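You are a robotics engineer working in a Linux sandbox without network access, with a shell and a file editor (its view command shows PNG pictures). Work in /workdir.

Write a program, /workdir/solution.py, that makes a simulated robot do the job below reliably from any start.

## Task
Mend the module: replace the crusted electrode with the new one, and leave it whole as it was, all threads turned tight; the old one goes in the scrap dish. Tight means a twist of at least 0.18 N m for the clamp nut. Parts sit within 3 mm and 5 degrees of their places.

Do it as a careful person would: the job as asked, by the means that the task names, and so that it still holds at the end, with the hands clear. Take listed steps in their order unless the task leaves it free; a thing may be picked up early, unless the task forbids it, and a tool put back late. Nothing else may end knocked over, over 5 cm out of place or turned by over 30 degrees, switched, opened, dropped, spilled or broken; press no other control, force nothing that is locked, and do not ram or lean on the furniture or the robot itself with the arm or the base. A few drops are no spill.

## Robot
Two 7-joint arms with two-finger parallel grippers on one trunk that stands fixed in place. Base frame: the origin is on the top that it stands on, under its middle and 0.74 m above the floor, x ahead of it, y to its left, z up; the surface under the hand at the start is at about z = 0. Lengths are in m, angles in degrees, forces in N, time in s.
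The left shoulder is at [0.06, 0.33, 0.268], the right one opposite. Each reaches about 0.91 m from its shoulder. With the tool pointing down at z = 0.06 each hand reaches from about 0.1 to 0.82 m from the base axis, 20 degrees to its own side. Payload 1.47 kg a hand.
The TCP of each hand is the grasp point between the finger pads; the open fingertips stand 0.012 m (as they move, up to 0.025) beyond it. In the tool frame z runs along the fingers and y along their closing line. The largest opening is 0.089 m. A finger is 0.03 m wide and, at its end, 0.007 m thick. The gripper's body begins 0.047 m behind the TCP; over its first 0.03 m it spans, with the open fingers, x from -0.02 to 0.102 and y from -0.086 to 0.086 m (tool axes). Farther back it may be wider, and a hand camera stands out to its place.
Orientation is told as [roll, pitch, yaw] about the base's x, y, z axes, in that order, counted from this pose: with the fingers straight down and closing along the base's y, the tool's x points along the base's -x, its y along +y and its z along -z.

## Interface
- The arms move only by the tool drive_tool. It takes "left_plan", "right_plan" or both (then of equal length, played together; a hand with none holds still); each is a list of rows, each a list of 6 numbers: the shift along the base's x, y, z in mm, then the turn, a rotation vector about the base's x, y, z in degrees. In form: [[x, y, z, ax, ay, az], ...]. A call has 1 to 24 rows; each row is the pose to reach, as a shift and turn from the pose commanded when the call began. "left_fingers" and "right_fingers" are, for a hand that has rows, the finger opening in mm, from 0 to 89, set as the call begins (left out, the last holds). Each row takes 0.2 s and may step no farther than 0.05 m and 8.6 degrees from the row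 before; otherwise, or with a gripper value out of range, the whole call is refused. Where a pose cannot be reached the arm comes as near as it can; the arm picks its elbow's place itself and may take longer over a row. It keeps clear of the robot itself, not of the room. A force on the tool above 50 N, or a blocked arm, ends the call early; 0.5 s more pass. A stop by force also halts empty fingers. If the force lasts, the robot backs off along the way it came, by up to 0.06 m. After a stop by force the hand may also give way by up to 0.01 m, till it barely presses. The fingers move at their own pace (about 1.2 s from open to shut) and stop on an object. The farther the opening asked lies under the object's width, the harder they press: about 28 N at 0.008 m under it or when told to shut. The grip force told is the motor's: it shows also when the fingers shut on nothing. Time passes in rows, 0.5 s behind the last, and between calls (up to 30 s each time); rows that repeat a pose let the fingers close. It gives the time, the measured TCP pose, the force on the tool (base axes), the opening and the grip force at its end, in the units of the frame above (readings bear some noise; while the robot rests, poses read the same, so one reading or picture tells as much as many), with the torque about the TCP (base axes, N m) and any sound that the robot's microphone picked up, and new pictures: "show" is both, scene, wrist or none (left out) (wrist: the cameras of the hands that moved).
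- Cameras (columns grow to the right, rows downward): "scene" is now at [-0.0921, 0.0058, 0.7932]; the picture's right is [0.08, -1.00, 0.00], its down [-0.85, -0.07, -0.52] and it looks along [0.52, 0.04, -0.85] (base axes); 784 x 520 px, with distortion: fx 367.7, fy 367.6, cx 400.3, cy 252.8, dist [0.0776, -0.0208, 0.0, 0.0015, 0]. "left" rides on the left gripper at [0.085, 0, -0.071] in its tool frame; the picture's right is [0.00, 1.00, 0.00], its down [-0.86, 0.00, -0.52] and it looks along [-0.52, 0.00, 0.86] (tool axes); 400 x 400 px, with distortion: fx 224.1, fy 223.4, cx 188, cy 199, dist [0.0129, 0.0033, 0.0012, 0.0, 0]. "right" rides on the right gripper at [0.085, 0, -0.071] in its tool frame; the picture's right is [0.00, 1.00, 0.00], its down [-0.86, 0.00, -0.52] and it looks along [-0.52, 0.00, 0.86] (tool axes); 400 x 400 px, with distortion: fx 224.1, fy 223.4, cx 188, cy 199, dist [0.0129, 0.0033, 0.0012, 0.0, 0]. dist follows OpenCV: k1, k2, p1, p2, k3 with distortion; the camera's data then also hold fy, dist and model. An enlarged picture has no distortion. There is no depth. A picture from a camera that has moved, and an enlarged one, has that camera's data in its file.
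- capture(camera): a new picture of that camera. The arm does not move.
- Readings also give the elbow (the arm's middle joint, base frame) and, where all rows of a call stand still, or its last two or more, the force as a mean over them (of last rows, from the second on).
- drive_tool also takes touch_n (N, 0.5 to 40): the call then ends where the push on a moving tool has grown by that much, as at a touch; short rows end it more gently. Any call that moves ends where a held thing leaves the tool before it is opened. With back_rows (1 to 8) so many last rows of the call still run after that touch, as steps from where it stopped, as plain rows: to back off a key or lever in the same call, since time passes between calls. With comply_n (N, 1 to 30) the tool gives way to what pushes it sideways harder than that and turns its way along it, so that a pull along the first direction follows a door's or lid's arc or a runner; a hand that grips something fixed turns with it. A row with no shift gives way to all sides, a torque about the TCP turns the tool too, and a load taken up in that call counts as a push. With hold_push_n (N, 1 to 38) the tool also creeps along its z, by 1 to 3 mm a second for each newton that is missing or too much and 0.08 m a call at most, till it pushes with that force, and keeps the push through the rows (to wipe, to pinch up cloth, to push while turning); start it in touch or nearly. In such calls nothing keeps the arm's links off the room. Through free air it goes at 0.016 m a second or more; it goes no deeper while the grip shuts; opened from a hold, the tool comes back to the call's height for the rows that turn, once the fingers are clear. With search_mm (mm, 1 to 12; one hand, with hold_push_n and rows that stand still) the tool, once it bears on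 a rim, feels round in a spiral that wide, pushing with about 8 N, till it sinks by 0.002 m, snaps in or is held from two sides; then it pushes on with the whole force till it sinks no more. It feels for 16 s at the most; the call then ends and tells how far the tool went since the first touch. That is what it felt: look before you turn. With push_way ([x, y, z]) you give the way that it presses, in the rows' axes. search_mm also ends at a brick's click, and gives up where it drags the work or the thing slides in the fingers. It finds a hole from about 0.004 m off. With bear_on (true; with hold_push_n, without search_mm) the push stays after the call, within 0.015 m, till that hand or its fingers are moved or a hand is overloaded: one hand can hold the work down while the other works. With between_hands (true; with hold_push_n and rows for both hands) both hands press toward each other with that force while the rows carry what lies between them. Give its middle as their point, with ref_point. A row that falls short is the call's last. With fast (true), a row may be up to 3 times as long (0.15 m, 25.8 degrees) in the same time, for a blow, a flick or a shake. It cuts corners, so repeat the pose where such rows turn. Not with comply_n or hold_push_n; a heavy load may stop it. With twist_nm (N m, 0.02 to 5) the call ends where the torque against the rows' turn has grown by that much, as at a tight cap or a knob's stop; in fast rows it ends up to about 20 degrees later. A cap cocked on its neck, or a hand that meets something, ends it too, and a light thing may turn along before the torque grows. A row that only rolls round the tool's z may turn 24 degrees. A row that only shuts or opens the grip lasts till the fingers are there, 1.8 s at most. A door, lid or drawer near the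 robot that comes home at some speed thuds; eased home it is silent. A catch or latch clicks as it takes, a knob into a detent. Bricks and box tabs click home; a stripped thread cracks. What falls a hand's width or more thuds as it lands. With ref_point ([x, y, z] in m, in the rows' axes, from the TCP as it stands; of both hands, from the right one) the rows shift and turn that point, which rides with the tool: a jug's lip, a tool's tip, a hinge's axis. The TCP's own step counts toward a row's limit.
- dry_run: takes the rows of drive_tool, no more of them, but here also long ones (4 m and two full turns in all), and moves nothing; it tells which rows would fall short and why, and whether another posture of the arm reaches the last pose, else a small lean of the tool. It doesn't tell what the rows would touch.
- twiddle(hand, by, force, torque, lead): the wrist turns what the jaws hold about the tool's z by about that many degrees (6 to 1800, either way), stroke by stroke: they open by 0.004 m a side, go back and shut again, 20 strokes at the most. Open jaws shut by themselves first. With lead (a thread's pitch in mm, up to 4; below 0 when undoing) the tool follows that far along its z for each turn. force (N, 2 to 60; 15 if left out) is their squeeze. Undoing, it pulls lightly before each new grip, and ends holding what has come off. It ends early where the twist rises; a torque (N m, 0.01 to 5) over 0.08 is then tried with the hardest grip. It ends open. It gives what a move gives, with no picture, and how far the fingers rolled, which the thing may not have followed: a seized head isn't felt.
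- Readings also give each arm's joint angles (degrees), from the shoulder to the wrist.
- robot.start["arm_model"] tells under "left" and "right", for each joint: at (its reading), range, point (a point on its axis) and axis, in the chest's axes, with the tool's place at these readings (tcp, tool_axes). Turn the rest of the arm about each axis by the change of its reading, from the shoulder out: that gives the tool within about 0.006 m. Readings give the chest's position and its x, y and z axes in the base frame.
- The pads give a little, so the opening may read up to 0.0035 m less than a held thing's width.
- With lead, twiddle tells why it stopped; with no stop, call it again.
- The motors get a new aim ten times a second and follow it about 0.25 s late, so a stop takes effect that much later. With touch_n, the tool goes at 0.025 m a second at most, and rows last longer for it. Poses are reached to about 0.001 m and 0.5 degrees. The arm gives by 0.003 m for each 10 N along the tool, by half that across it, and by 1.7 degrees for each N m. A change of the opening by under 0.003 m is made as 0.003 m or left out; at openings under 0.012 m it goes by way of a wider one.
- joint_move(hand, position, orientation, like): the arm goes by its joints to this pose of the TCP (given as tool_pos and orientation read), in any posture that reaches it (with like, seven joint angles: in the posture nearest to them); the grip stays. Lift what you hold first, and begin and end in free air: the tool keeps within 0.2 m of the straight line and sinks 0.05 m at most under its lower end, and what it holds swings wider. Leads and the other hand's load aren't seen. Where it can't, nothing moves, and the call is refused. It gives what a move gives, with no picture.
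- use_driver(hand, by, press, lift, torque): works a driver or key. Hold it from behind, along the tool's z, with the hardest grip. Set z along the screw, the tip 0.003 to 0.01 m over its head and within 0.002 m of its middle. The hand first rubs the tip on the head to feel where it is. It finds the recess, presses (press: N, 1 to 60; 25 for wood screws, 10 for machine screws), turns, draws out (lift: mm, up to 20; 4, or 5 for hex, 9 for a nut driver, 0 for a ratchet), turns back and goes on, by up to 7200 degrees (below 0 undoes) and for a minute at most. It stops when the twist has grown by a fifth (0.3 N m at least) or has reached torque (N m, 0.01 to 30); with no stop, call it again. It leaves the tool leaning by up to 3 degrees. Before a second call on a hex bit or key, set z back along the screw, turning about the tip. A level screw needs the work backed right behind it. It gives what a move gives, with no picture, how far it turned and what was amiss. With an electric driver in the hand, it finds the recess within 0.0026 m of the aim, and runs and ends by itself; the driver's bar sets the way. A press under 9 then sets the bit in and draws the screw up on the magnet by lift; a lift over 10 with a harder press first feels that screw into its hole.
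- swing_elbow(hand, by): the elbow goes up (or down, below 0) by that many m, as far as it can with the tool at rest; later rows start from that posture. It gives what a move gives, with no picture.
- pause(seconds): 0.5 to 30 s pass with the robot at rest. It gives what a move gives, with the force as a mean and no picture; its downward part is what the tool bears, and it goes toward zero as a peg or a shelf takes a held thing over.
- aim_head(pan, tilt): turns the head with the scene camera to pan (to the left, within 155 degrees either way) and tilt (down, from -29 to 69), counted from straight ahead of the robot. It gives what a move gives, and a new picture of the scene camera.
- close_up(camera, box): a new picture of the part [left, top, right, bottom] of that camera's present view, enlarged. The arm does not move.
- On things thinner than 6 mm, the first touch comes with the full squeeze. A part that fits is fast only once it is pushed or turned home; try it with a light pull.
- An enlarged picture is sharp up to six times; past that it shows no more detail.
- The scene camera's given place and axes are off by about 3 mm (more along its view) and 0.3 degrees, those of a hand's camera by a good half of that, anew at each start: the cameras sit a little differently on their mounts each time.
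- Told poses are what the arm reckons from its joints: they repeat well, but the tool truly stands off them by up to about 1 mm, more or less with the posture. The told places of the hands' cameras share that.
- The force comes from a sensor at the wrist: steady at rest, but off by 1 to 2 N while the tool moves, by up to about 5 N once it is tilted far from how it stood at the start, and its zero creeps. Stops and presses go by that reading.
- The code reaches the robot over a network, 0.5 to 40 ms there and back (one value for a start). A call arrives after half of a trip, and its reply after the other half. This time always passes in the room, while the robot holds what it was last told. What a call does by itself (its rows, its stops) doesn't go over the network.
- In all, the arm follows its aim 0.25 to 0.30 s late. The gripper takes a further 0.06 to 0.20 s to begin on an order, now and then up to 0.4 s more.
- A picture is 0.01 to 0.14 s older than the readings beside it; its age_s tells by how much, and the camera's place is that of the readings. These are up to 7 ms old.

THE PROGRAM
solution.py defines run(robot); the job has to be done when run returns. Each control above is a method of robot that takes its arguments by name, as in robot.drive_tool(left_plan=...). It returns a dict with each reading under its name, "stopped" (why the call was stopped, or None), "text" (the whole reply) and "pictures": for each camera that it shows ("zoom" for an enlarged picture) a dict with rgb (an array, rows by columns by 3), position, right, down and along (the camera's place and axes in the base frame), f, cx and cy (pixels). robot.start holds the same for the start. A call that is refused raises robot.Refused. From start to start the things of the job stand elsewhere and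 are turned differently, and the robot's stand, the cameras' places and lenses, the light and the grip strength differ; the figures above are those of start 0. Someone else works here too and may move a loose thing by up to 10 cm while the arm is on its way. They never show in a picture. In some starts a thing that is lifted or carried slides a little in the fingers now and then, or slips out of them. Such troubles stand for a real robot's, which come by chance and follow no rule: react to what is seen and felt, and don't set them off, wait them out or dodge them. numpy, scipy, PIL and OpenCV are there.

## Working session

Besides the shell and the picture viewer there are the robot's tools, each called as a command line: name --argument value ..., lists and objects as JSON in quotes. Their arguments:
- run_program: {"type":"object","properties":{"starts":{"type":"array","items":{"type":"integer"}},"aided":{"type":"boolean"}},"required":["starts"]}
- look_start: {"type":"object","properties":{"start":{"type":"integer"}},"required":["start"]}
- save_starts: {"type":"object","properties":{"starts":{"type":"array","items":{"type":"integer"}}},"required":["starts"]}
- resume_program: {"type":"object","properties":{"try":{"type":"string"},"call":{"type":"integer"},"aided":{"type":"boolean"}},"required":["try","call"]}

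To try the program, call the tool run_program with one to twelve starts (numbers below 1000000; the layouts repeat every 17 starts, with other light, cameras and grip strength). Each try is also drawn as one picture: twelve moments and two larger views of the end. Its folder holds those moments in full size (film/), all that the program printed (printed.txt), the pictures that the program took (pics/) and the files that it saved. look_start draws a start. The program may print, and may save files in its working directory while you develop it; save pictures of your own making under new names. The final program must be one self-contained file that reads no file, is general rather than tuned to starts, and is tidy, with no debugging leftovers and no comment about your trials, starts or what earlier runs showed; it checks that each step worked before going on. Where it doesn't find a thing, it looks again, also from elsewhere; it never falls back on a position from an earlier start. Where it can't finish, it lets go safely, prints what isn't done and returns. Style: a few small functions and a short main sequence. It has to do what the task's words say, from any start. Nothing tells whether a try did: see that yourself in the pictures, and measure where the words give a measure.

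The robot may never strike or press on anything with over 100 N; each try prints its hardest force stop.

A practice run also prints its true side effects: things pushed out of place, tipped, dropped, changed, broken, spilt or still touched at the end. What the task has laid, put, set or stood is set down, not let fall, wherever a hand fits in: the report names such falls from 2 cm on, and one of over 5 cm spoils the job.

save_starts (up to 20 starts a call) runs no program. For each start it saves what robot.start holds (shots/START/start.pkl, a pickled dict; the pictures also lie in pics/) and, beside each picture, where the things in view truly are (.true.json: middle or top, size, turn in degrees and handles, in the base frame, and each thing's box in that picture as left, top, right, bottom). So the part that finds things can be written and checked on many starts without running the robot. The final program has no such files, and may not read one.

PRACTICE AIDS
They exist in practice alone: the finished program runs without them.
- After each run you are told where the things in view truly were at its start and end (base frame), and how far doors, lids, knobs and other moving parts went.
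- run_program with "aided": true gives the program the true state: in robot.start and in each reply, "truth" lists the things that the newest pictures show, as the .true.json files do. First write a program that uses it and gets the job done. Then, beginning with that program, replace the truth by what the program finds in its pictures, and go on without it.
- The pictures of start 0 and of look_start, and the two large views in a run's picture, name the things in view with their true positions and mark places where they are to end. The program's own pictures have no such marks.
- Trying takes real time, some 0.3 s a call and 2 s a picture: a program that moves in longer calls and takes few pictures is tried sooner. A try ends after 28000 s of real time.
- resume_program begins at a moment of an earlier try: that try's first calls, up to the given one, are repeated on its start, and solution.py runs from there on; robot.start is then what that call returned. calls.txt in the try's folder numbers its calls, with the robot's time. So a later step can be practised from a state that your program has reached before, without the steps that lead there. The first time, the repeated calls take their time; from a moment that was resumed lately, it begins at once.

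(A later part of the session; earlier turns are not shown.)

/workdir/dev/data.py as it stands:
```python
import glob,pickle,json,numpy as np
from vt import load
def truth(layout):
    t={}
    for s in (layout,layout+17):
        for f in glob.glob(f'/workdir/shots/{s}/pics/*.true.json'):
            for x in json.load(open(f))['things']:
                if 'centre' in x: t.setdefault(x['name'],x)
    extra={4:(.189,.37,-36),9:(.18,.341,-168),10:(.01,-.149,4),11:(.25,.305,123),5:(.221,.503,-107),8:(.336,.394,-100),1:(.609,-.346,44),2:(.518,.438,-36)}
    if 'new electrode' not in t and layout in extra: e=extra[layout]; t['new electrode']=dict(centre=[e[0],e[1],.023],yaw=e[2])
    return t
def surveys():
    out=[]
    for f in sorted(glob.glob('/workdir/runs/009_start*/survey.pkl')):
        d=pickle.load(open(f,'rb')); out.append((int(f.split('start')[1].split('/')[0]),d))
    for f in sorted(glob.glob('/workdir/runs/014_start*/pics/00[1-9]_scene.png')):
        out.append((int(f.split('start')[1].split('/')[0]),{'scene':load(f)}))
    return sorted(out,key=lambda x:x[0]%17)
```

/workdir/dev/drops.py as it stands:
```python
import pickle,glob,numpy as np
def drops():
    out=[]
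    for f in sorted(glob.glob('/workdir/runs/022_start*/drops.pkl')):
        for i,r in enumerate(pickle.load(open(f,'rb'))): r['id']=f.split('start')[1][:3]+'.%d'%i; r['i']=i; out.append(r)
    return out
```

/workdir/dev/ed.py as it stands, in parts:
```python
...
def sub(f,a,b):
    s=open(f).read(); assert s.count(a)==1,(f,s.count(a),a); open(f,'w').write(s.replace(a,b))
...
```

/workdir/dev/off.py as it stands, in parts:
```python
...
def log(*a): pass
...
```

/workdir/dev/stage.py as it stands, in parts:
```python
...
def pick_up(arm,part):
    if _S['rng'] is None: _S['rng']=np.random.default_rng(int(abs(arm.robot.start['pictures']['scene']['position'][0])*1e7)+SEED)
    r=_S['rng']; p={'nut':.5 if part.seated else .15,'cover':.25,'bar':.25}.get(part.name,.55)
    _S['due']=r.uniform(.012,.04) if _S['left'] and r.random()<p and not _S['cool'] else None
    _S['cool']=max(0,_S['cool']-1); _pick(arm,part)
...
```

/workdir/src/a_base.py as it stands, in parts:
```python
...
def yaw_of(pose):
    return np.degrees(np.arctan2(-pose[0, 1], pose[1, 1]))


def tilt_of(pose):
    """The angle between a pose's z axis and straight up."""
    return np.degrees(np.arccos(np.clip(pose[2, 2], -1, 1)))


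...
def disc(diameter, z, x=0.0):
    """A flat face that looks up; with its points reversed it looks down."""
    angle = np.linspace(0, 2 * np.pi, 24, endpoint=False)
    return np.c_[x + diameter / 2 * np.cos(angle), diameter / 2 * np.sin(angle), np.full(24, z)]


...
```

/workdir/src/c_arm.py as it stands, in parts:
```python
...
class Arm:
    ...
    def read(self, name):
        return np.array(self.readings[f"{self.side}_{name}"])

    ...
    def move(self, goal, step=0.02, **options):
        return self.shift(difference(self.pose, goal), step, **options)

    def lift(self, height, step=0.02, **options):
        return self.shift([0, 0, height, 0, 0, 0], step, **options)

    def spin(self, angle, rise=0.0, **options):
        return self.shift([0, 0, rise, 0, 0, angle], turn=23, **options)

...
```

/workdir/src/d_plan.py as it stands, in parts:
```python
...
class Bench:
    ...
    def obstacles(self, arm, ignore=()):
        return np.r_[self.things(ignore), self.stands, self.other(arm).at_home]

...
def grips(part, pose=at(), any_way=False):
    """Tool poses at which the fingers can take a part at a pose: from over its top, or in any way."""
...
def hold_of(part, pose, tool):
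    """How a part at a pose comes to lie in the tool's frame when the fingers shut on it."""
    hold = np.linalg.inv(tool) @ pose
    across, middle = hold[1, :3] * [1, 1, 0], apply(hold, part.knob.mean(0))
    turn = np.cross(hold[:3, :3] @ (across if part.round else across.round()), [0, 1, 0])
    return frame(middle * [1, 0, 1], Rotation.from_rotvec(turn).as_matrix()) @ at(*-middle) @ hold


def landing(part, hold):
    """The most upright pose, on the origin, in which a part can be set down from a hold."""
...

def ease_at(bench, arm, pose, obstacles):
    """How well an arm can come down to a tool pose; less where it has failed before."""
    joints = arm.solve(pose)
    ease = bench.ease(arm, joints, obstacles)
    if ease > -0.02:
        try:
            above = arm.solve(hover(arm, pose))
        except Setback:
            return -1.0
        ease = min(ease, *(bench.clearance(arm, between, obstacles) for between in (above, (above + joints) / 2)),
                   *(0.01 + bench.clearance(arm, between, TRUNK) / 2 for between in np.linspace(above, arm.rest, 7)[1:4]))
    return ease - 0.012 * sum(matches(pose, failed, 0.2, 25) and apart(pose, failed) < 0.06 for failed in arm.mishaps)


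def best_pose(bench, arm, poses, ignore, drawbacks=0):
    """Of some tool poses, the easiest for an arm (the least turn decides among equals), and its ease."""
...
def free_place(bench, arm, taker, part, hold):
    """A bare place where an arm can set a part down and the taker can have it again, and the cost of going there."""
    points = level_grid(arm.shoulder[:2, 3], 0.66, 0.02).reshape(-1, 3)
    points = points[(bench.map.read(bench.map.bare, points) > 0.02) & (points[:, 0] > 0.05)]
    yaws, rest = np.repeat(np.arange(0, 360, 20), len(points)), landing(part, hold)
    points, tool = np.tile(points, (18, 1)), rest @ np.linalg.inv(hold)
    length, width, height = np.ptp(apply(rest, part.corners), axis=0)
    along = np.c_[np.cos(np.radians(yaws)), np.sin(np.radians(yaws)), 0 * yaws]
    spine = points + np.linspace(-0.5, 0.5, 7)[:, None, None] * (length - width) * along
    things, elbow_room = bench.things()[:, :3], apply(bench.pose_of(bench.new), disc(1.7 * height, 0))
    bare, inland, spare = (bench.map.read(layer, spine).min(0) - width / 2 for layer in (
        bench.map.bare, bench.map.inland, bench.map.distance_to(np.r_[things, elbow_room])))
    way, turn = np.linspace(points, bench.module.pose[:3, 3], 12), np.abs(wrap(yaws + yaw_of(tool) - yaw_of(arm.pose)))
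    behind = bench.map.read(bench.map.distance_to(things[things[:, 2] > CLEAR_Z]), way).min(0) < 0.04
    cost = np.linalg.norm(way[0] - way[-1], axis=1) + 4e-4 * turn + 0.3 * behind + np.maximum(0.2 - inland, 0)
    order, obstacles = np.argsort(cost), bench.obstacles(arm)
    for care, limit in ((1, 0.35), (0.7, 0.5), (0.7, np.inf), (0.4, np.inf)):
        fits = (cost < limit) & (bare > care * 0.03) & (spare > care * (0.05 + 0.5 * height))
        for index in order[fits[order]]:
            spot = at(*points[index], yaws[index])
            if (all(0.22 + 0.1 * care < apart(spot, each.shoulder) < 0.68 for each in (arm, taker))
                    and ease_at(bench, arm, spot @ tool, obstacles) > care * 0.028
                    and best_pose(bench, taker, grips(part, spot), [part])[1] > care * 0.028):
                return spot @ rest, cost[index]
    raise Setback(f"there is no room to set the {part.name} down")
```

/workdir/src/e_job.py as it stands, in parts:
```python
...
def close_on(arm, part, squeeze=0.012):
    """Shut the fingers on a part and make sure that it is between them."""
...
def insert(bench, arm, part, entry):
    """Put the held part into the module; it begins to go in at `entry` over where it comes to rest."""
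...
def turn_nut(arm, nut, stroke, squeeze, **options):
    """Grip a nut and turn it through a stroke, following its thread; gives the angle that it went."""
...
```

```bash
cd /workdir && sed -n 1,330p src/e_job.py
```

```text
# ---------------------------------------------------------------- finding things

SURE, FAIR, LIKELY = 0.8, 0.55, 0.45  # shares of an outline that must be found


def aim_head(bench, pan):
    return View(bench.robot.aim_head(pan=pan, tilt=62)["pictures"]["scene"])


def sightings(bench, views, part, rests, centre, radius):
    """Where a part may be, as (share, pose) with the best first, leaving out the places of the other things."""
    taken, distinct = bench.things([part]), []
    hits = [hit for view, rest in product(views, rests) for hit in find(view, bench.marks_of(part), rest, centre, radius)]
    for share, pose in sorted(hits, key=lambda hit: -hit[0]):
        gaps = (cdist(apply(pose, part.shape[:, :3]), taken[:, :3]) - taken[:, 3]).min(1, initial=1)
        foreign = bench.map and part.seat is not None and bench.map.read(bench.map.foreign, pose[:3, 3])
        if share > LIKELY and np.mean(gaps < 0.004) < 0.3 and not foreign and not any(
                matches(pose, other, 0.004, 10) or part.round and np.abs(pose - other)[:, 2:].max() < 0.004
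                for _, other in distinct):
            distinct.append((share, pose))
    return distinct


def sweep(bench, part, ways, views=()):
    """Sightings of a part on the whole bench: in the views given, then with the head and the hands turned."""
    def best_in(batch):
        hits = sightings(bench, batch, part, [part.resting(way) for way in ways], [*BenchMap.CENTRE, 0], 0.68)
        log("sweep", part.name, ["%.2f %.3f %.3f" % (s, *p[:2, 3]) for s, p in hits[:6]])  # DEV
        return hits[:4]

    yield from best_in(views)
    for pan in (0, 45, -45, 100, -100):
        for arm in bench.arms:
            travel(bench, arm, arm.within_reach(at(z=-0.04) @ arm.home @ at(yaw=pan)))
        yield from best_in([aim_head(bench, pan), *(arm.look() for arm in bench.arms)])
    raise Setback(f"the {part.name} is nowhere to be seen")


def relocate(part, pose):
    """Note a part's new pose; all parts look alike from both ends, so it keeps its direction."""
    part.pose = pose @ at(yaw=180 * (pose[:3, 0] @ part.pose[:3, 0] < 0))


def lose(part, why):
    """Note that a part has to be looked for; gives the setback to raise."""
    part.lost = True
    return Setback(f"the {part.name} {why}")


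def locate(bench, arm, part, least=LIKELY):
    """Find a part again with the hand's camera, as someone may have moved it; gives the view if it shows it."""
    view, part = arm.look(), bench.anchor(part)
    pose, (share,), _ = fit([view], bench.marks_of(part), part.pose, mount=MOUNT * (arm is not bench.worker))
    log("locate", part.name, round(share, 2), change(part.pose, pose), against_truth(part, pose))  # DEV
    if share < SURE:
        hits = sightings(bench, [view], part, [at(*-part.pose[:2, 3]) @ part.pose], [*part.pose[:2, 3], 0], 0.13)
        if hits and hits[0][0] > max(share + 0.15, FAIR):
            share, pose = hits[0]
            log("   sighted", round(share, 2), change(part.pose, pose), against_truth(part, pose))  # DEV
    if share < (least if tilt_of(part.pose) < 5 else 0.25):
        return None
    relocate(part, pose)
    return view


def look_over(bench, arm, part, choose):
    """Hover over the tool pose that `choose` gives for a part, until the part is seen to stay put."""
    part = bench.anchor(part)
    for _ in range(5):
        before, goal = part.pose, choose()
        travel(bench, arm, hover(arm, goal))
        view = locate(bench, arm, part)
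        if view is None:
            break
        if matches(before, part.pose, 0.02, 20):
            return view, part.pose @ np.linalg.inv(before) @ goal
    raise lose(part, "is not where it was")


def look_at_module(bench):
    """Find the module with the worker's hand crosswise over it."""
    arm, spots = bench.worker, [at(z=0.19, yaw=yaw) @ DOWN @ at(-0.075) for yaw in (90, 270)]
    return look_over(bench, arm, bench.module, lambda: best_pose(
        bench, arm, [hover(arm, bench.module.pose @ spot) for spot in spots], [bench.module])[0])[0]


def look_round(bench, arm, place):
    """Four views of a place from over it, with the wrist turned different ways."""
    place, views = arm.within_reach(at(*place[:2, 3], 0.22, arm.easy_yaw(place)) @ DOWN), []
    low, _, high = stroke_range(bench, arm, at(*place[:2, 3], 0.205))
    for z, yaw in zip((0.26, 0.205, 0.26, 0.205), np.linspace(low, high, 4)):
        pose = at(*place[:2, 3], z, yaw) @ DOWN
        options = [arm.within_reach(at(z=more) @ pose) for more in (0, 0.08, 0.16)]
        travel(bench, arm, best_pose(bench, arm, options, [], np.array([0, 0.015, 0.016]))[0])
        views.append(arm.look())
    return views


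def is_over_module(bench, pose):
    return (np.abs((np.linalg.inv(bench.module.pose) @ pose)[:2, 3]) < [0.135, 0.07]).all()


def inspect(bench, part, place):
    """Look round a place for a part that may lie there in any way; True if it is found."""
    arm = min(bench.arms, key=lambda each: max(apart(each.shoulder, place), 0.6) - 0.03 * (each is bench.worker))
    views, module, rests = look_round(bench, arm, place), bench.module.pose, [part.resting(way) for way in part.ways]

    def judge(guess, freedom, doubt):
        pose, shares, _ = fit(views, bench.marks_of(part), guess, freedom, spans=WIDE)
        afloat = apply(pose, part.corners)[:, 2].min() > 0.006 and not is_over_module(bench, pose)
        return np.sort(shares)[1:].mean() - doubt - afloat, pose

    hits, verdicts = sightings(bench, views, part, rests, [*place[:2, 3], 0], 0.25)[:8], []
    near_seat = part.seat is not None and apart(place, module) < 0.22
    if near_seat:
        hits += [hit for z in (0.045, 0.1) for hit in sightings(bench, views, part, rests, [*module[:2, 3], z], 0.13)[:5]]
        verdicts += [judge(at(*place[:2, 3], z, yaw_of(place)), TUMBLED, 0.1) for z in np.arange(0.045, place[2, 3], 0.01)]
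        verdicts += [judge(module @ part.seat, ON_BENCH, -0.05)]
    verdicts += [judge(pose, ON_BENCH, 0) for _, pose in hits]
    verdicts += [judge(pose, TUMBLED, 0.1) for _, pose in hits if part.seat is not None]
    score, pose = max(verdicts, key=lambda verdict: verdict[0], default=(0, None))
    show_verdicts(part, verdicts, views)  # DEV
    if score > LIKELY:
        part.pose = bench.pose_of(part)
        part.seated = near_seat and tilt_of(pose) < 4 and matches(pose, module @ part.seat, 0.003, 360)
        relocate(part, pose)
    return score > LIKELY


def recover(bench, part):
    """Find a lost part: near where it was, or else wherever something looks like it."""
    tried, leads = [bench.pose_of(part)], sweep(bench, part, part.ways)
    while not inspect(bench, part, tried[-1]):
        tried.append(next(pose for _, pose in leads if all(apart(pose, place) > 0.08 for place in tried)))


def survey(bench):
    """Raise the hands out of the way, find everything and choose the arm for the work."""
    def spot(part, least):
        part.pose = next(pose for share, pose in sweep(bench, part, [UPRIGHT], views) if share > least)

    for arm in bench.arms:
        arm.lift(0.43 - arm.pose[2, 3], 0.04)
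    for arm in bench.arms:
        arm.swing(arm.rest)
    views = [aim_head(bench, 0), *(arm.look() for arm in bench.arms)]
    spot(bench.module, 0.65)
    bench.leaflet.pose = find_leaflet(views[0], bench.module.pose[:3, 3])
    spot(bench.dish, 0.5)
    spot(bench.new, 0.73)
    known = np.concatenate([bench.things(), bench.stands[bench.stands[:, 2] < 0.3], *(arm.at_home for arm in bench.arms)])
    bench.map = BenchMap(views[0], known, [bench.module.pose, bench.dish.pose, at(0.13, 0.13), at(0.13, -0.13)])
    bench.worker = max(bench.arms, key=lambda arm: merit(bench, arm))
    log("worker", bench.worker.side, np.round(bench.map.walls, 2).tolist())  # DEV


def calibrate(bench):
    """Learn how the worker's camera really sits, from several views of the module."""
    arm, module = bench.worker, bench.module
    views = look_round(bench, arm, module.pose)
    pose, shares, correction = fit(views, bench.marks_of(module), module.pose, mount=MOUNT, spans=WIDE)
    log("calibrate", shares.round(2), change(np.eye(4), correction), against_truth(module, pose))  # DEV
    if shares.mean() < FAIR or shares.min() < 0.3:
        raise lose(module, "is not seen alike from all sides")
    module.pose, arm.correction = pose, arm.correction @ correction


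def find_direction(bench):
    """The open module's ends differ only by the colours of the electrodes."""
    view, module = look_at_module(bench), bench.module
    shares = [fit([view], bench.marks_of(module), module.pose @ at(yaw=yaw))[1][0] for yaw in (0, 180)]
    log("direction", np.round(shares, 2))  # DEV
    if shares[1] > shares[0]:
        for electrode in (bench.old, bench.new, *bench.others):
            electrode.seat = at(-2 * electrode.seat[0, 3]) @ electrode.seat
    confirm(bench, bench.old, view)


def confirm(bench, part, view):
    """Make sure that a view shows a part where it is thought to be."""
    pose, (share,), _ = max((fit([view], marks, bench.pose_of(part)) for marks in (part.marks[:1], part.marks)),
                            key=lambda result: result[1][0])
    log("confirm", part.name, round(share, 2), change(bench.pose_of(part), pose))  # DEV
    if share < LIKELY or apart(pose, bench.pose_of(part)) > 0.005:
        raise lose(part, "is not in its place")


def shows_collar(view, nut):
    """A nut's collar belongs underneath; on top it shows as a brass wall under the brass face."""
    wall = apply(fit([view], nut.marks[:1], nut.pose)[0], disc(0.0182, 0.0125))
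    rgb = view.sample(view.project(wall[np.argsort(view.local(wall)[:, 2])[None, :3]]))
    log("collar", np.median(rgb @ YELLOW / (rgb.mean(2) + 0.1)).round(2))  # DEV
    return np.median(rgb @ YELLOW / (rgb.mean(2) + 0.1)) > 0.25


def is_scrapped(bench):
    """Look into the dish; True if the crusted electrode's red cap shows there."""
    arm, hold = dish_arm(bench), np.linalg.inv(grips(bench.old)[0])
    view, _ = look_over(bench, arm, bench.dish, lambda: over_dish(bench, arm, hold))
    rgb = view.sample(view.project(apply(bench.dish.pose, level_grid((0, 0), 0.04, 0.001, 0.025))))
    log("red in dish", np.mean(rgb @ RED > 0.6 * rgb.mean(2)))  # DEV
    if np.mean(rgb @ RED > 0.6 * rgb.mean(2)) < 0.008:
        return False
    bench.old.pose = bench.dish.pose
    return True


# ---------------------------------------------------------------- taking and placing

def lower_to(arm, goal):
    """Go to a pose among things, slowly enough to stop at a touch."""
    if arm.move(goal, 0.005, touch_n=6) or not matches(arm.pose, goal, 0.004, 5):
        arm.mishaps.append(goal)
        raise Setback(f"the {arm.side} hand touched something on its way down")


def close_on(arm, part, squeeze=0.012):
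    """Shut the fingers on a part and make sure that it is between them."""
    hold = np.linalg.inv(arm.pose) @ part.pose
    width = part.width(hold)
    askew = width if part.round else np.ptp(apply(hold, part.knob)[:, 1])
    arm.fingers(width - squeeze)
    log("gap", part.name, arm.read("finger_gap"), arm.read("grasp_force"), arm.read("contact_force"))  # DEV
    if not width - 0.0035 < arm.read("finger_gap") < askew + 0.002:
        part.lost = not part.seated
        raise Setback(f"the fingers missed the {part.name}")


def see_hold(arm, freedom=SLIDING):
    """Note how the held part lies in the fingers."""
    spans = WIDE if freedom is SLIDING else WIDE[3:]
    pose, (share,), _ = fit([arm.look()], arm.load.marks, arm.pose @ arm.hold, freedom, spans=spans)
    log("hold", arm.load.name, round(share, 2), change(arm.hold, np.linalg.inv(arm.pose) @ pose), held(arm))  # DEV
    hold = np.linalg.inv(arm.pose) @ pose
    if share > 0.3 and abs(apply(hold, arm.load.knob.mean(0))[1]) < 0.002:
        arm.hold = hold


def back_off(arm):
    arm.fingers(min(0.089, arm.read("finger_gap") + 0.012))
    rise(arm)


def let_go(arm, place):
    arm.load.pose, arm.load = place, None
    back_off(arm)


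def push(arm):
    """The force with which the hand bears down; below 0 for a pull."""
    return arm.read("contact_force")[2]


def pick_up(arm, part):
    """With the fingers shut on a part: see how it lies in them, and draw it off its place."""
    arm.load, arm.hold = part, hold_of(part, part.pose, arm.pose)
    see_hold(arm, ON_BENCH)
    height = 0.026 if part.seated else 0.008
    arm.lift(height, 0.004)
    log("lifted", arm.read("contact_force"))  # DEV
    if push(arm) < -9:
        arm.lift(-height, 0.004)
        let_go(arm, part.pose)
        raise lose(part, "does not come off")
    part.seated = part.lost = False


def take(bench, arm, part, any_way=False):
    _, tool = look_over(bench, arm, part, lambda: best_grip(bench, arm, part, any_way)[0])
    grip, back = np.linalg.inv(bench.pose_of(part)) @ tool, at(z=-0.04)
    log("take", part.name, arm.side, "lean %.0f tilt %.0f" % (tilt_of(tool @ DOWN), tilt_of(bench.pose_of(part))))  # DEV
    if ease_at(bench, arm, tool, bench.obstacles(arm, [part, bench.module])) < -0.02:
        raise lose(part, "is out of reach")
    arm.fingers(part.width(np.linalg.inv(grip)) + (0.02 if any_way else 0.03))
    lower_to(arm, tool @ back)
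    if not locate(bench, arm, part) or apart(tool, bench.pose_of(part) @ grip) > 0.015:
        raise Setback(f"the {part.name} has moved")
    part.pose = bench.pose_of(part)
    arm.move(part.pose @ grip @ back)
    lower_to(arm, part.pose @ grip)
    arm.settle(part.pose @ grip)
    if part.round and tilt_of(part.pose) < 5 and shows_collar(arm.look(), part):
        part.pose = part.pose @ at(z=0.016) @ UPSIDE_DOWN
        raise Setback("the nut is upside down")
    close_on(arm, part)
    pick_up(arm, part)


def set_down(bench, arm, place):
    """Carry what the hand holds to a place, lower it until it stands, and let go."""
    goal = place @ np.linalg.inv(arm.hold)
    carry(bench, arm, goal)
    arm.move(at(z=0.012) @ goal, 0.005, touch_n=4)
    touched = arm.move(at(z=-0.008) @ goal, 0.002, touch_n=3)
    log("set_down", arm.load.name, bool(touched), change(goal, arm.pose), place[:3, 3].round(3), round(tilt_of(place)))  # DEV
    if not touched or arm.pose[2, 3] > goal[2, 3] + 0.018:
        bench.map.rule_out(place)
        raise Setback(f"the {arm.load.name} finds no rest there")
    let_go(arm, place)


def park(bench, arm, taker):
    set_down(bench, arm, free_place(bench, arm, taker, arm.load, arm.hold)[0])


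def relay(bench, part, taker):
    """Move a part, with the hand that can best take it, to a free place where the taker can have it."""
    if part.seated:
        arm = bench.worker
        (unscrew if part.round else take)(bench, arm, part)
    else:
        arm = max(bench.arms, key=lambda each: best_grip(bench, each, part, True)[1] + 0.003 * (each is taker))
        take(bench, arm, part, any_way=True)
    park(bench, arm, taker)


def make_handy(bench, arm, part):
    """See to it that a part stands upright where an arm can easily take it from above."""
    for _ in range(4):
        if arm is bench.worker if part.seated else tilt_of(part.pose) < 5 and best_grip(bench, arm, part)[1] > 0.008:
            return
        relay(bench, part, arm)
    raise Setback(f"the {part.name} cannot be stood within reach")


def rock(arm, radius):
    """Press lightly while circling and swaying, so that a held part finds its way in."""
    phase = np.arange(1, 25) * np.pi / 24
    circle = radius * np.sin(phase)[:, None] * np.c_[np.cos(6 * phase), np.sin(6 * phase)]
    arm.drive(np.c_[circle, np.zeros((24, 3)), 400 * radius * np.sin(4 * phase)], hold_push_n=4)
```

```bash
cd /workdir && sed -n 330,620p src/e_job.py
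```

```text
    arm.drive(np.c_[circle, np.zeros((24, 3)), 400 * radius * np.sin(4 * phase)], hold_push_n=4)


def feel_round(arm, radius):
    arm.drive(np.zeros((3, 6)), hold_push_n=5, search_mm=1000 * radius)


def hook_on(arm, place):
    """Bring one end of the cover down over the module's plate first, then level it."""
    goal, tilted = (pose @ np.linalg.inv(arm.hold) for pose in (place, place @ at(0.0012, pitch=1.5)))
    if not arm.move(at(z=0.014) @ tilted, 0.005, touch_n=4):
        arm.move(at(z=-0.003) @ tilted, 0.002, touch_n=3)
    sway = np.outer(0.0015 * np.sin(np.arange(1, 13) * np.pi / 6), place[:3, 1])
    arm.drive(np.c_[sway, np.zeros((12, 3))], hold_push_n=4)
    arm.shift(difference(tilted, goal) * [1, 1, 0, 1, 1, 1], 0.0005, 0.2, hold_push_n=4)


def press_home(arm):
    """Push the held cover down, harder and harder, until it snaps in."""
    steps = 0
    while "snap" not in arm.heard and push(arm) < 40 and steps < 20:
        arm.lift(-0.002, 0.001)
        steps += 1
    log("pressed", steps, arm.read("contact_force"), arm.heard)  # DEV
    arm.lift(0.002 * steps, 0.004)
    if "snap" not in arm.heard:
        raise Setback("the cover does not snap in")


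def is_down(arm, place):
    """Whether the held part has come down to a place; it may have slid in the fingers on the way."""
    def height():
        return (arm.pose @ arm.hold - place)[2, 3]

    if height() > 0.002:
        see_hold(arm)
    log("is_down", arm.load.name, change(place, arm.pose @ arm.hold), arm.read("contact_force"))  # DEV
    return height() < 0.002


def insert(bench, arm, part, entry):
    """Put the held part into the module; it begins to go in at `entry` over where it comes to rest."""
    turns = range(0, 360, 30) if part.round else (0, 180) if part is bench.new else (0,)
    goals = [bench.module.pose @ part.seat @ at(yaw=yaw) @ np.linalg.inv(arm.hold) for yaw in turns]
    place = best_pose(bench, arm, goals, [bench.module])[0] @ arm.hold
    carry(bench, arm, place @ np.linalg.inv(arm.hold))
    see_hold(arm)
    goal = place @ np.linalg.inv(arm.hold)
    if part is bench.cover:
        lower_to(arm, at(z=0.03) @ goal)
        hook_on(arm, place)
    else:
        lower_to(arm, at(z=entry + 0.008) @ goal)
        arm.settle(at(z=entry + 0.006) @ goal)
        arm.move(at(z=-0.005) @ goal, 0.002, touch_n=3)
    remedies = [(rock, 0.0012), (rock, 0.002), (rock, 0.0028)]
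    remedies.insert(0 if part in (bench.new, bench.bar) else 3, (feel_round, 0.003))
    while not is_down(arm, place):
        if not remedies:
            raise Setback(f"the {part.name} does not go in")
        remedy, radius = remedies.pop(0)
        remedy(arm, radius)
    if part is bench.cover:
        press_home(arm)
    part.seated = True
    let_go(arm, place)


# ---------------------------------------------------------------- the nuts

AJAR, SOFT, HARD = 0.0356, 0.006, 0.018  # the fingers' opening between strokes; squeezes under a nut's width


def stroke_start(bench, nut, yaw):
    return grips(nut, at(*bench.pose_of(nut)[:3, 3], yaw))[0]


def straddle(bench, arm, nut, sense):
    """Bring the open fingers round a nut, the wrist's axis on its stud, ready to turn it.

    `sense` is 1 for undoing and -1 for doing up. Gives the yaw at which a stroke begins, and its angle.
    """
    arm.fingers(AJAR + 0.022)
    look_at_module(bench)
    yaws = stroke_range(bench, arm, stroke_start(bench, nut, 0))[::sense]
    if np.ptp(yaws) < 50:
        raise Setback("there is no room to turn the nut")
    nut.pose, above = bench.pose_of(nut), at(z=0.024) @ stroke_start(bench, nut, yaws[1])
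    travel(bench, arm, hover(arm, above))
    lower_to(arm, above)
    views = [arm.look()]
    arm.spin(yaws[0] - yaws[1])
    seen, shares, _ = fit(views + [arm.look()], nut.marks[:1], nut.pose, ON_BENCH + [0, 0, 0.003, 0, 0, 0])
    log("straddle", np.round(yaws), shares.round(2), change(nut.pose, seen))  # DEV
    if shares.mean() < LIKELY:
        raise lose(nut, "is not on its stud")
    bench.module.pose = at(*(seen - nut.pose)[:2, 3]) @ bench.module.pose
    nut.seat[2, 3] = np.clip(seen[2, 3], NUT_DOWN, NUT_FREE)
    arm.fingers(AJAR)
    lower_to(arm, stroke_start(bench, nut, yaws[0]))
    arm.settle(stroke_start(bench, nut, yaws[0]))
    return yaws[0], yaws[2] - yaws[0]


def turn_nut(arm, nut, stroke, squeeze, **options):
    """Grip a nut and turn it through a stroke, following its thread; gives the angle that it went."""
    def height_after(angle):
        return np.clip(nut.seat[2, 3] + PITCH * angle / 360, NUT_DOWN, NUT_FREE)

    close_on(arm, nut, squeeze)
    yaw = yaw_of(arm.pose)
    stopped = arm.spin(stroke, 0 if "hold_push_n" in options else height_after(stroke) - nut.seat[2, 3], **options)
    angle = stroke / 2 + wrap(yaw_of(arm.pose) - yaw - stroke / 2)
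    nut.seat[2, 3] = height_after(angle)
    log("stroke", round(angle), "%.1f" % (1000 * (nut.seat[2, 3] - NUT_DOWN)), arm.read("contact_force"), twist(arm), stopped and stopped[:40])  # DEV
    return angle, stopped


def wind_back(bench, arm, nut, yaw, stroke):
    """Let go of a nut and return to the beginning of the stroke."""
    arm.fingers(AJAR)
    arm.spin(-stroke / 2 - wrap(yaw_of(arm.pose) - yaw - stroke / 2))
    if not matches(arm.pose, stroke_start(bench, nut, yaw), 0.0009, 5):
        arm.settle(stroke_start(bench, nut, yaw))


def unscrew(bench, arm, nut):
    """Turn a nut off its stud, stroke by stroke, and lift it."""
    yaw, stroke = straddle(bench, arm, nut, 1)
    for count in range(int(3600 / stroke)):
        at_top = nut.seat[2, 3] >= NUT_FREE
        turn_nut(arm, nut, stroke, HARD if at_top or not count else SOFT)
        if at_top:
            start = arm.pose
            if not arm.lift(0.004, 0.001, touch_n=2.5):
                nut.pose = arm.pose @ np.linalg.inv(grips(nut)[0])
                return pick_up(arm, nut)
            log("tug", count, arm.read("contact_force"))  # DEV
            arm.move(start)
        wind_back(bench, arm, nut, yaw, stroke)
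    raise Setback("the nut does not come off")


def twist(arm):
    return arm.read("wrist_torque")[2]


def tighten(arm, nut):
    """Turn a nut that seems to be down a little at a time; True once it is tight."""
    rest = twist(arm)
    close_on(arm, nut, HARD)
    for _ in range(25):
        arm.spin(-2)
        if twist(arm) - rest > TIGHT:
            log("tight", _, twist(arm), rest, arm.read("contact_force"))  # DEV
            return True
    return False


def screw_down(bench, arm, nut):
    """Turn a nut that sits on its stud down to the bar, and tighten it."""
    yaw, stroke = straddle(bench, arm, nut, -1)
    turned, expected, balks = 0, 360 * (nut.seat[2, 3] - NUT_DOWN) / PITCH, 0
    while turned < expected + 1100 and balks < 3:
        angle, stopped = turn_nut(arm, nut, stroke, SOFT, twist_nm=0.1, **({"hold_push_n": 3} if turned < 300 else {}))
        turned, balks = turned - angle, balks + 1 if angle > -30 else 0
        wind_back(bench, arm, nut, yaw, stroke)
        if stopped and turned > expected - 700:
            log("down", turned, expected)  # DEV
            if tighten(arm, nut):
                nut.seat[2, 3] = NUT_DOWN
                arm.fingers(AJAR)
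                return rise(arm)
            wind_back(bench, arm, nut, yaw, stroke)
    raise lose(nut, "does not run down its thread")


# ---------------------------------------------------------------- the job

def take_off(bench, part):
    if part.seated:
        relay(bench, part, bench.worker)


def scrap(bench, part):
    """Stand a part in the scrap dish."""
    if is_scrapped(bench):
        return
    arm = dish_arm(bench)
    make_handy(bench, arm, part)
    take(bench, arm, part)
    carry(bench, arm, over_dish(bench, arm, arm.hold))
    if not locate(bench, arm, bench.dish, 0.3):
        raise lose(bench.dish, "is not where it was")
    set_down(bench, arm, over_dish(bench, arm, arm.hold) @ arm.hold)
    if not is_scrapped(bench):
        raise lose(part, "is not in the dish")


def put_on(bench, part, entry):
    if not part.seated:
        make_handy(bench, bench.worker, part)
        look_at_module(bench)
        take(bench, bench.worker, part)
        insert(bench, bench.worker, part, entry)
    confirm(bench, part, look_at_module(bench))


def fasten(bench, nut):
    put_on(bench, nut, 0.005)
    screw_down(bench, bench.worker, nut)


def withdraw(bench):
    for arm in bench.arms:
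        travel(bench, arm, arm.home)


def regroup(bench):
    """Get the hands empty and clear; find what has been lost, and stand it on the bench."""
    for arm in bench.arms:
        if arm.load:
            park(bench, arm, bench.worker)
        elif arm.is_low:
            back_off(arm)
    for part in bench.parts:
        if part.lost and not (part is bench.old and is_scrapped(bench)):
            recover(bench, part)
            if part.seat is not None and is_over_module(bench, bench.pose_of(part)):
                relay(bench, part, bench.worker)
        part.lost = False


def attempt(bench, step, *arguments):
    """Do a step; after a setback, regroup and try it again."""
    for tries_left in range(11, -1, -1):
        try:
            regroup(bench)
            return step(bench, *arguments)
        except Setback as setback:
            log("SETBACK", setback)  # DEV
            if not tries_left:
                raise


def give_up(bench):
    """Put down what is held, right where it is, and draw the hands back."""
    for arm in bench.arms:
        with suppress(Setback):
            if arm.load:
                arm.lift(-0.3, 0.005, touch_n=3)
                arm.load = None
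            back_off(arm)
    with suppress(Setback):
        withdraw(bench)


def run(robot):
    bench = Bench(robot)
    watch(bench)  # DEV
    steps = [("find the parts", survey),
             ("measure the module", calibrate),
             ("take the cover off", take_off, bench.cover),
             *(("take a nut off", take_off, nut) for nut in bench.nuts),
             ("take the bar off", take_off, bench.bar),
             ("find the crusted electrode", find_direction),
             ("scrap the crusted electrode", scrap, bench.old),
             ("fit the new electrode", put_on, bench.new, 0.022),
             ("put the bar on", put_on, bench.bar, 0.023),
             *(("screw a nut tight", fasten, nut) for nut in bench.nuts),
             ("put the cover on", put_on, bench.cover, 0.008),
             ("draw the hands back", withdraw)]
    for done, (name, *step) in enumerate(steps):
        log("==", name)  # DEV
        try:
            attempt(bench, *step)
        except Setback as setback:
            give_up(bench)
            print(f"Stopped because {setback}. Not done:", ", ".join(step[0] for step in steps[done:]))
            return
```

View /tmp/m.png

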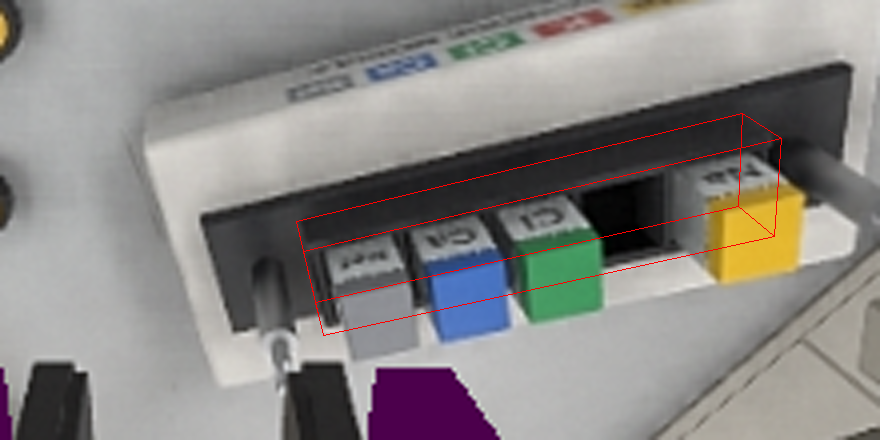

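```bash
cd /workdir && cat dev/ed.py && cat dev/i1.py && cat dev/stage.py && cat dev/build.py && sed -n 1,200p dev/devlog.py
```

```text
A,B,C,D,J=(f'/workdir/src/{n}.py' for n in ('a_base','b_vision','c_arm','d_plan','e_job'))
def sub(f,a,b):
    s=open(f).read(); assert s.count(a)==1,(f,s.count(a),a); open(f,'w').write(s.replace(a,b))
def between(f,a,b,new):
    s=open(f).read(); i=s.index(a); j=s.index(b,i+1) if b else len(s); open(f,'w').write(s[:i]+new+s[j:])
"""offline inspect on the pictures of a run: cases are (run_start, time of the inspect line)"""
from off import *
import off,re,ast
from vt import load
from lib2 import tool_of,show,draw,save
def cases(run):
    for d in sorted(glob.glob(f'/workdir/runs/{run}_start*')):
        L=open(d+'/log.txt').read().split('\n'); s=int(d.split('start')[1])
        caps=[float(l.split()[1]) for l in open(d+'/calls.txt') if l.split()[3].startswith('capture')]
        pics=[f for f in sorted(glob.glob(d+'/pics/*.png')) if '/000_' not in f and 'scene' not in f]
        assert len(caps)==len(pics),(d,len(caps),len(pics))
        cal=[l for l in L if ' calibrate ' in l]; seen=[]; step=0; where=None
        for l in L:
            if ' == ' in l: step+=1
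            m=re.match(r' *([\d.]+) slip .* at \[(.*?)\]',l)
            if m: where=np.array(m[2].split(),float)
            m=re.match(r' *([\d.]+) inspect ([a-z ]+) (\[.*)',l)
            if not m: continue
            t=float(m[1]); T=ast.literal_eval(m[3]); k=int(np.argmin(np.abs(np.array(caps)-t)))
            key=(m[2],str([np.round(x['centre'],2).tolist() for x in T]))
            if key in seen or not T: continue
            seen.append(key)
            c=np.array(re.search(r'\((.*?)\)',cal[-1])[1].replace('|','').split(),float)*np.repeat([.001,1],3)
            side=re.search(r'worker (\w+)','\n'.join(L))[1]
            V=[View(p:=load(f),displaced(at(),c) if side in f else np.eye(4),tool_of(p),hand_outlines(.05)) for f in pics[k-3:k+1]]
            yield dict(id=f'{s}@{t:.0f}',s=s,name=m[2],truth=T,views=V,step=step,where=where,run=run)
def c(part,p): k=apply(p,part.corners); return (k.min(0)+k.max(0))/2
def bench_for(r):
    S=dict(run_surveys(r['run'])); b=setup(r['s'],S[r['s']]); b.worker=b.arms[0]; st=r['step']
    b.cover.seated=False; b.bar.seated=st<6 or st>10; b.nuts[0].seated=b.nuts[1].seated=False
    part={'cover':b.cover,'nut':b.nuts[0],'bar':b.bar,'crusted electrode':b.old,'new electrode':b.new}[r['name']]
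    xy=np.mean([v.tool[:3,3] for v in r['views']],0); w=r['where']
    part.seated=False; part.pose=at(*xy[:2],w[2] if w is not None and np.hypot(*(w-xy)[:2])<.05 else 0,yaw_of(b.module.pose)); return b,part
def show_verdicts(part,verdicts,views): global VD; VD=sorted(verdicts,key=lambda v:-v[0])
off.show_verdicts=show_verdicts
if __name__=='__main__':
  for r in cases(sys.argv[1]):
    if not any(a in r['id'] or a in r['name'] or a=='all' for a in sys.argv[2:]): continue
    b,part=bench_for(r); off.look_round=lambda *a: r['views']; t0=time.time(); P=part.pose
    ok=inspect(b,part,part.pose); t=min(r['truth'],key=lambda t:np.linalg.norm(t['centre'][:2]-(c(part,part.pose) if ok else P[:3,3])[:2]))
    e=1000*(c(part,part.pose)-t['centre'])
    print(r['id'],r['name'][:7],'truth z %.3f tilt %d d %.2f|'%(t['centre'][2],t['tilt'],np.hypot(*(P[:2,3]-t['centre'][:2]))),('err %s tilt %.0f'%(e.round(0),tilt_of(part.pose)) if ok else 'none'),['%.2f/%.0f/%.0f'%(s,tilt_of(p),1000*np.linalg.norm(c(part,p)-t['centre'])) for s,p in VD[:4]],'%.0fs'%(time.time()-t0),flush=True)

# ---- practice only: staged drops soon after a lift begins, and a staged upside-down nut
_S=dict(rng=None,due=None,left=4,cool=0,flipped=False)
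_pick,_drive,_take_off=pick_up,Arm.drive,take_off
def pick_up(arm,part):
    if _S['rng'] is None: _S['rng']=np.random.default_rng(int(abs(arm.robot.start['pictures']['scene']['position'][0])*1e7)+SEED)
    r=_S['rng']; p={'nut':.5 if part.seated else .15,'cover':.25,'bar':.25}.get(part.name,.55)
    _S['due']=r.uniform(.012,.04) if _S['left'] and r.random()<p and not _S['cool'] else None
    _S['cool']=max(0,_S['cool']-1); _pick(arm,part)
def drive(self,rows,**o):
    rows=np.reshape(rows,(-1,6))
    if self.load and _S['due'] is not None and not o:
        run=np.cumsum(np.linalg.norm(np.diff(rows[:,:3],axis=0,prepend=0),axis=1))
        if run[-1]<_S['due']: _S['due']-=run[-1]
        else:
            k=int(np.argmax(run>=_S['due']))+1; _S['due']=None; _S['left']-=1; _S['cool']=1
            _drive(self,rows[:k]); g=self.read('finger_gap'); part,self.load=self.load,None; part.pose,part.lost=self.pose@self.hold,True
            _drive(self,rows[k:k+2]-rows[k-1] if k<len(rows) else np.zeros(6),**{self.side+'_fingers':1000*g+6})
            log('slip',part.name,'at',part.pose[:3,3].round(3),'staged'); raise Setback(f'staged drop of the {part.name}')
    return _drive(self,rows,**o)
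Arm.drive=drive
def take_off(bench,part):
    _take_off(bench,part)
    if AUDIT and part.round and not _S['flipped'] and _S['rng'].random()<.2 and tilt_of(part.pose)<5:
        _S['flipped']=True; log('SETBACK','staged flip'); part.pose=part.pose@at(z=.016)@UPSIDE_DOWN
import sys,re
src='\n\n'.join(open(f'/workdir/src/{n}.py').read().strip('\n')+'\n' for n in ('a_base','b_vision','c_arm','d_plan','e_job'))
if 'final' in sys.argv: src=''.join(l for l in src.splitlines(True) if not l.rstrip().endswith('# DEV'))
else: src+='\n'+open('/workdir/dev/devlog.py').read()
if 'stage' in sys.argv: src+=f"\nSEED={sys.argv[2]}; AUDIT={'audit' in sys.argv}\n"+open('/workdir/dev/stage.py').read()
open('/workdir/solution.py','w').write(src); compile(src,'s','exec'); print(len(src.splitlines()),'lines')
_B=[]
def watch(b):
    _B.append(b); np.set_printoptions(suppress=True,linewidth=200); 
    try: np.set_printoptions(legacy='1.25')
    except Exception: pass
def log(*a):
    t=_B[0].readings.get('time',0) if _B else 0
    with open('log.txt','a') as f: print('%6.1f'%t,*a,file=f)
    if a[0] in ('SETBACK',): print('%6.1f'%t,*a)
def change(a,b):
    d=difference(a,b); return '(%.1f %.1f %.1f | %.1f %.1f %.1f)'%tuple(d*np.repeat([1000,1],3))
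def held(arm):
    return 'knob %s'%np.round(1000*apply(arm.hold,arm.load.knob.mean(0)),1)
_N={'module':'electrode module','cover':'electrode cover','nut':'clamp nut','bar':'clamp bar','dish':'scrap dish'}
def _truths(part):
    T=_B[0].readings.get('truth') or []
    return [t for t in (T['things'] if isinstance(T,dict) else T) if t['name']==_N.get(part.name,part.name) and 'centre' in t]
def against_truth(part,pose):
    T=_truths(part)
    if not T: return ''
    k=apply(pose,part.corners); c=(k.min(0)+k.max(0))/2
    t=min(T,key=lambda t:np.linalg.norm(np.array(t['centre'][:2])-c[:2]))
    return 'truth err %.1f %.1f yaw %.1f z %.3f/%.3f tilt %s/%.0f'%(*(1000*(c[:2]-t['centre'][:2])),wrap(yaw_of(pose)-t['yaw'],180),t['centre'][2],c[2],t['tilt'],tilt_of(pose))
def after_slip(arm,part,reply):
    log('slip',part.name,'at',part.pose[:3,3].round(3),reply['stopped'])
def show_verdicts(part,verdicts,views):
    log('inspect',part.name,[{k:t[k] for k in ('centre','yaw','tilt')} for t in _truths(part)])
    for s,p in sorted(verdicts,key=lambda v:-v[0])[:5]: log('    %.2f'%s,p[:3,3].round(3),'tilt %.0f'%tilt_of(p),against_truth(part,p))
```

```bash
cd /workdir && cp -r src /tmp/src_before34 && cat > /tmp/e1.py <<'EOF'
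import sys; sys.path.insert(0,'/workdir/dev')
from ed import *
# 1
sub(J,'disc(0.0182, 0.0125))','disc(0.0182, 0.0138))')
# 2
sub(J,'''def turn_nut(arm, nut, stroke, squeeze, **options):
    """Grip a nut and turn it through a stroke, following its thread; gives the angle that it went."""
    def height_after(angle):
        return np.clip(nut.seat[2, 3] + PITCH * angle / 360, NUT_DOWN, NUT_FREE)

    close_on(arm, nut, squeeze)
    yaw = yaw_of(arm.pose)
    stopped = arm.spin(stroke, 0 if "hold_push_n" in options else height_after(stroke) - nut.seat[2, 3], **options)
''','''def turn_nut(arm, nut, stroke, squeeze, pull=0.0, **options):
    """Grip a nut and turn it through a stroke, following its thread; gives the angle that it went."""
    def height_after(angle):
        return np.clip(nut.seat[2, 3] + PITCH * angle / 360, NUT_DOWN, NUT_FREE)

    close_on(arm, nut, squeeze)
    yaw, climb = yaw_of(arm.pose), 0 if "hold_push_n" in options else height_after(stroke) - nut.seat[2, 3]
    stopped = arm.spin(stroke, climb + pull, **options)
''')
sub(J,'''        turn_nut(arm, nut, stroke, HARD if at_top or not count else SOFT)
        if at_top:
            start = arm.pose
            if not arm.lift(0.004, 0.001, touch_n=2.5):
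                nut.pose = arm.pose @ np.linalg.inv(grips(nut)[0])
                return pick_up(arm, nut)
            log("tug", count, arm.read("contact_force"))  # DEV
            arm.move(start)
        wind_back''','''        turn_nut(arm, nut, stroke, HARD if at_top or not count else SOFT, pull=0.002 * at_top)
        if at_top and not arm.lift(0.004, 0.001, touch_n=2.5):
            nut.pose = arm.pose @ np.linalg.inv(grips(nut)[0])
            return pick_up(arm, nut)
        at_top and log("tug", count, arm.read("contact_force"))  # DEV
        wind_back''')
# 3
sub(D,'''def ease_at(bench, arm, pose, obstacles):''','''def righting_grips(part, pose):
    """The grips for a part at a pose from which it can be set down most upright."""
    tools = grips(part, pose, any_way=tilt_of(pose) > 5)
    tilts = np.round([tilt_of(landing(part, hold_of(part, pose, tool))) for tool in tools], -1)
    return [tool for tool, tilt in zip(tools, tilts) if tilt == tilts.min()]


def ease_at(bench, arm, pose, obstacles):''')
sub(D,"order, obstacles = np.argsort(cost), bench.obstacles(arm)","order, obstacles, next_grips = np.argsort(cost), bench.obstacles(arm), righting_grips(part, rest)")
sub(D,"best_pose(bench, taker, grips(part, spot), [part])[1]","best_pose(bench, taker, spot @ np.array(next_grips), [part])[1]")
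# 7
sub(J,"touched = arm.move(at(z=-0.008) @ goal, 0.002, touch_n=3)","touched = arm.move(at(z=-0.02) @ goal, 0.002, touch_n=3)")
EOF
python3 /tmp/e1.py && cat dev/s2.py && cat dev/off.py && cat dev/f2.py
```

```text
"""offline: whole sequence on all layouts"""
from off import *
S={s%17:(s,d) for r in ('020','022','021','027') for s,d in run_surveys(r)}
Arm.swing=setq
def trav(b,a,T):
    o=b.other(a); setq(o,o.rest); r,route=plan_route(b,a,T); setq(a,route[-1]); return f'<{r:.1f}/{len(route)}>' if r>.3 else ''
def grab(b,a,p,any_way=False):
    T,e=best_grip(b,a,p,any_way); R=trav(b,a,hover(a,T)); setq(a,a.solve(T)); p.pose=b.pose_of(p); a.load,a.hold=p,hold_of(p,p.pose,T); p.seated=False
    return f' {R}{p.name[:3]}'+(f'({e:.3f})' if e<.015 else '')+(f'[{a.side[0]} lean {tilt_of(T@DOWN):.0f}]' if any_way else '')
def go(b,a,place):
    goal=place@np.linalg.inv(a.hold); w=low_way(b,a,goal); top=w and max((x@a.hold)[2,3] for x in w)
    R=''
    if not w: setq(a,a.solve(hover(a,a.pose))); R=trav(b,a,hover(a,goal))
    q=a.solve(goal); setq(a,q); p=a.load; p.pose=place; a.load=None; setq(a,a.solve(hover(a,goal)))
    return f':{len(w)}/{top*1000:.0f}' if w else ':HIGH'+R
def parkit(b,a,t): return go(b,a,free_place(b,a,t,a.load,a.hold)[0])
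def handy(b,a,p):
    s=''
    for _ in range(4):
        if a is b.worker if p.seated else best_grip(b,a,p)[1]>.008: return s
        h=b.worker if p.seated else max(b.arms,key=lambda e:best_grip(b,e,p,True)[1]+.003*(e is a)); s+=grab(b,h,p,not p.seated)+parkit(b,h,a)
    return s+' UNHANDY'
for L in map(int,sys.argv[1:]) if sys.argv[1:] else range(17):
    t0=time.time(); b=setup(*S[L]); me=[merit(b,a) for a in b.arms]; w=b.worker=b.arms[np.argmax(me)]
    line=f'{L:2d} {w.side:5s} {me[0]:.3f} {me[1]:.3f}'
    try:
        for p in (b.cover,*b.nuts,b.bar): line+=grab(b,w,p)+parkit(b,w,w)
        a=max(b.arms,key=lambda e:ease_in_dish(b,e)+.025*(e is w)); line+=handy(b,a,b.old)+grab(b,a,b.old)
        T,e=best_pose(b,a,[b.dish.pose@at(x,0,.004,y)@np.linalg.inv(a.hold) for x in (0,.012,-.012) for y in range(0,360,45)],[b.dish]); line+=go(b,a,T@a.hold)+(f'(dish {e:.3f})' if e<.015 else '')+' |'
        for n in b.nuts: n.seat[2,3]=NUT_FREE
        for p in (b.new,b.bar,*b.nuts,b.cover):
            line+=handy(b,w,p)+grab(b,w,p)
            T,e=best_pose(b,w,[b.module.pose@p.seat@at(yaw=y)@np.linalg.inv(w.hold) for y in (range(0,360,30) if p.round else (0,180) if p is b.new else (0,))],[b.module])
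            line+=go(b,w,T@w.hold)+(f'(seat {e:.3f})' if e<.015 else ''); p.seated=True
    except Setback as x: line+=' !! '+str(x)
    print(line,'%.0fs'%(time.time()-t0),flush=True)
import sys,time,pickle,glob; sys.path.insert(0,'/workdir/dev')
from data import *
def log(*a): pass
exec(''.join(open(f'/workdir/src/{n}.py').read() for n in ('a_base','b_vision','c_arm','d_plan','e_job')))
np.set_printoptions(suppress=True,precision=3,linewidth=200)
DISH={9:(.226,-.174,-119),11:(.203,-.178,-71)}
class Fake: start=pickle.load(open('/workdir/shots/0/start.pkl','rb'))
def setq(a,q):
    T=a.linkage(q)[2]; a.readings.update({a.side+'_joint angles':q,a.side+'_tool_pos':T[:3,3],a.side+'_orientation':Rotation.from_matrix((T@DOWN)[:3,:3]).as_euler('xyz',degrees=True)})
def tr(s):
    t=truth(s%17)
    if s%17 in DISH: e=DISH[s%17]; t['scrap dish']=dict(centre=e[:2],yaw=e[2])
    return t
def setup(s,d):
    t=tr(s); b=Bench(Fake); P=lambda n: at(*t[n]['centre'][:2],yaw=t[n]['yaw'])
    b.module.pose,b.new.pose,b.dish.pose,b.leaflet.pose=P('electrode module'),P('new electrode'),P('scrap dish'),P('module leaflet')
    for a in b.arms: setq(a,a.solve(a.home))
    known=np.concatenate([b.things(),b.stands[b.stands[:,2]<.3],*[a.at_home for a in b.arms]])
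    b.map=BenchMap(View(d['scene']),known,[b.module.pose,b.dish.pose,at(.13,.13),at(.13,-.13)]); return b
def run_surveys(run):
    out=[]
    for d in sorted(glob.glob(f'/workdir/runs/{run}_start*')):
        f=sorted(glob.glob(d+'/pics/*.png')); i=[k for k,x in enumerate(f) if x.endswith('scene.png') and '/000_' not in x][0]
        out.append((int(d.split('start')[1]),{x.split('_')[-1][:-4]:load(x) for x in f[i:i+3]}))
    return out
"""offline test of inspect on the drop data"""
from off import *
from drops import drops
import off
def show_verdicts(part,verdicts,views): global VD; VD=sorted(verdicts,key=lambda v:-v[0])
def against_truth(*a): return ''
def change(*a): return ''
S={s:d for s,d in run_surveys('022')}
def c(part,p): k=apply(p,part.corners); return (k.min(0)+k.max(0))/2
for r in drops():
    t=r['t']
    if not t or t['centre'][2]<0 or not any(a in r['name'] or a==r['id'] or a=='all' for a in sys.argv[1:]): continue
    s=int(r['id'][:3]); b=setup(s,S[s]); b.worker=b.arms[0]; t0=time.time()
    P=[b.module,b.cover,b.bar,b.dish,*b.nuts,b.old,b.new]
    for k in range(1,8): P[k].seated=r['seated'][k]; P[k].pose=r['poses'][k] if r['poses'][k] is not None else P[k].pose
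    b.module.pose=r['module']; part=P[{0:1,1:4,2:5,3:2,4:6,5:7}[r['i']]]; part.seated=False; part.pose=r['release']@DOWN@at(z=-.03)
    for k in (1,):
        if P[k] is not part: P[k].pose=None; P[k].seated=False
    V=[View(p,r['corr'],T,hand_outlines(g)) for p,T,g in r['views']]
    off.look_round=lambda *a: V; off.show_verdicts=show_verdicts
    ok=inspect(b,part,part.pose); good=[np.linalg.norm(c(part,p)-t['centre'])<.006 for _,p in VD]
    line=f"{r['id']} {r['name'][:7]:7s} tilt {t['tilt']:3d} z {t['centre'][2]:.3f} d {np.linalg.norm(t['centre'][:2]-r['release'][:2,3]):.2f} {'OK ' if ok and good[0] else 'WRONG' if ok else 'none'}"
    if VD: line+=f" tilt {tilt_of(VD[0][1]):.0f} right {max([v[0] for v,g in zip(VD,good) if g]+[0]):.2f} wrong {max([v[0] for v,g in zip(VD,good) if not g]+[0]):.2f}"
    print(line,'%.0fs'%(time.time()-t0),flush=True)
```

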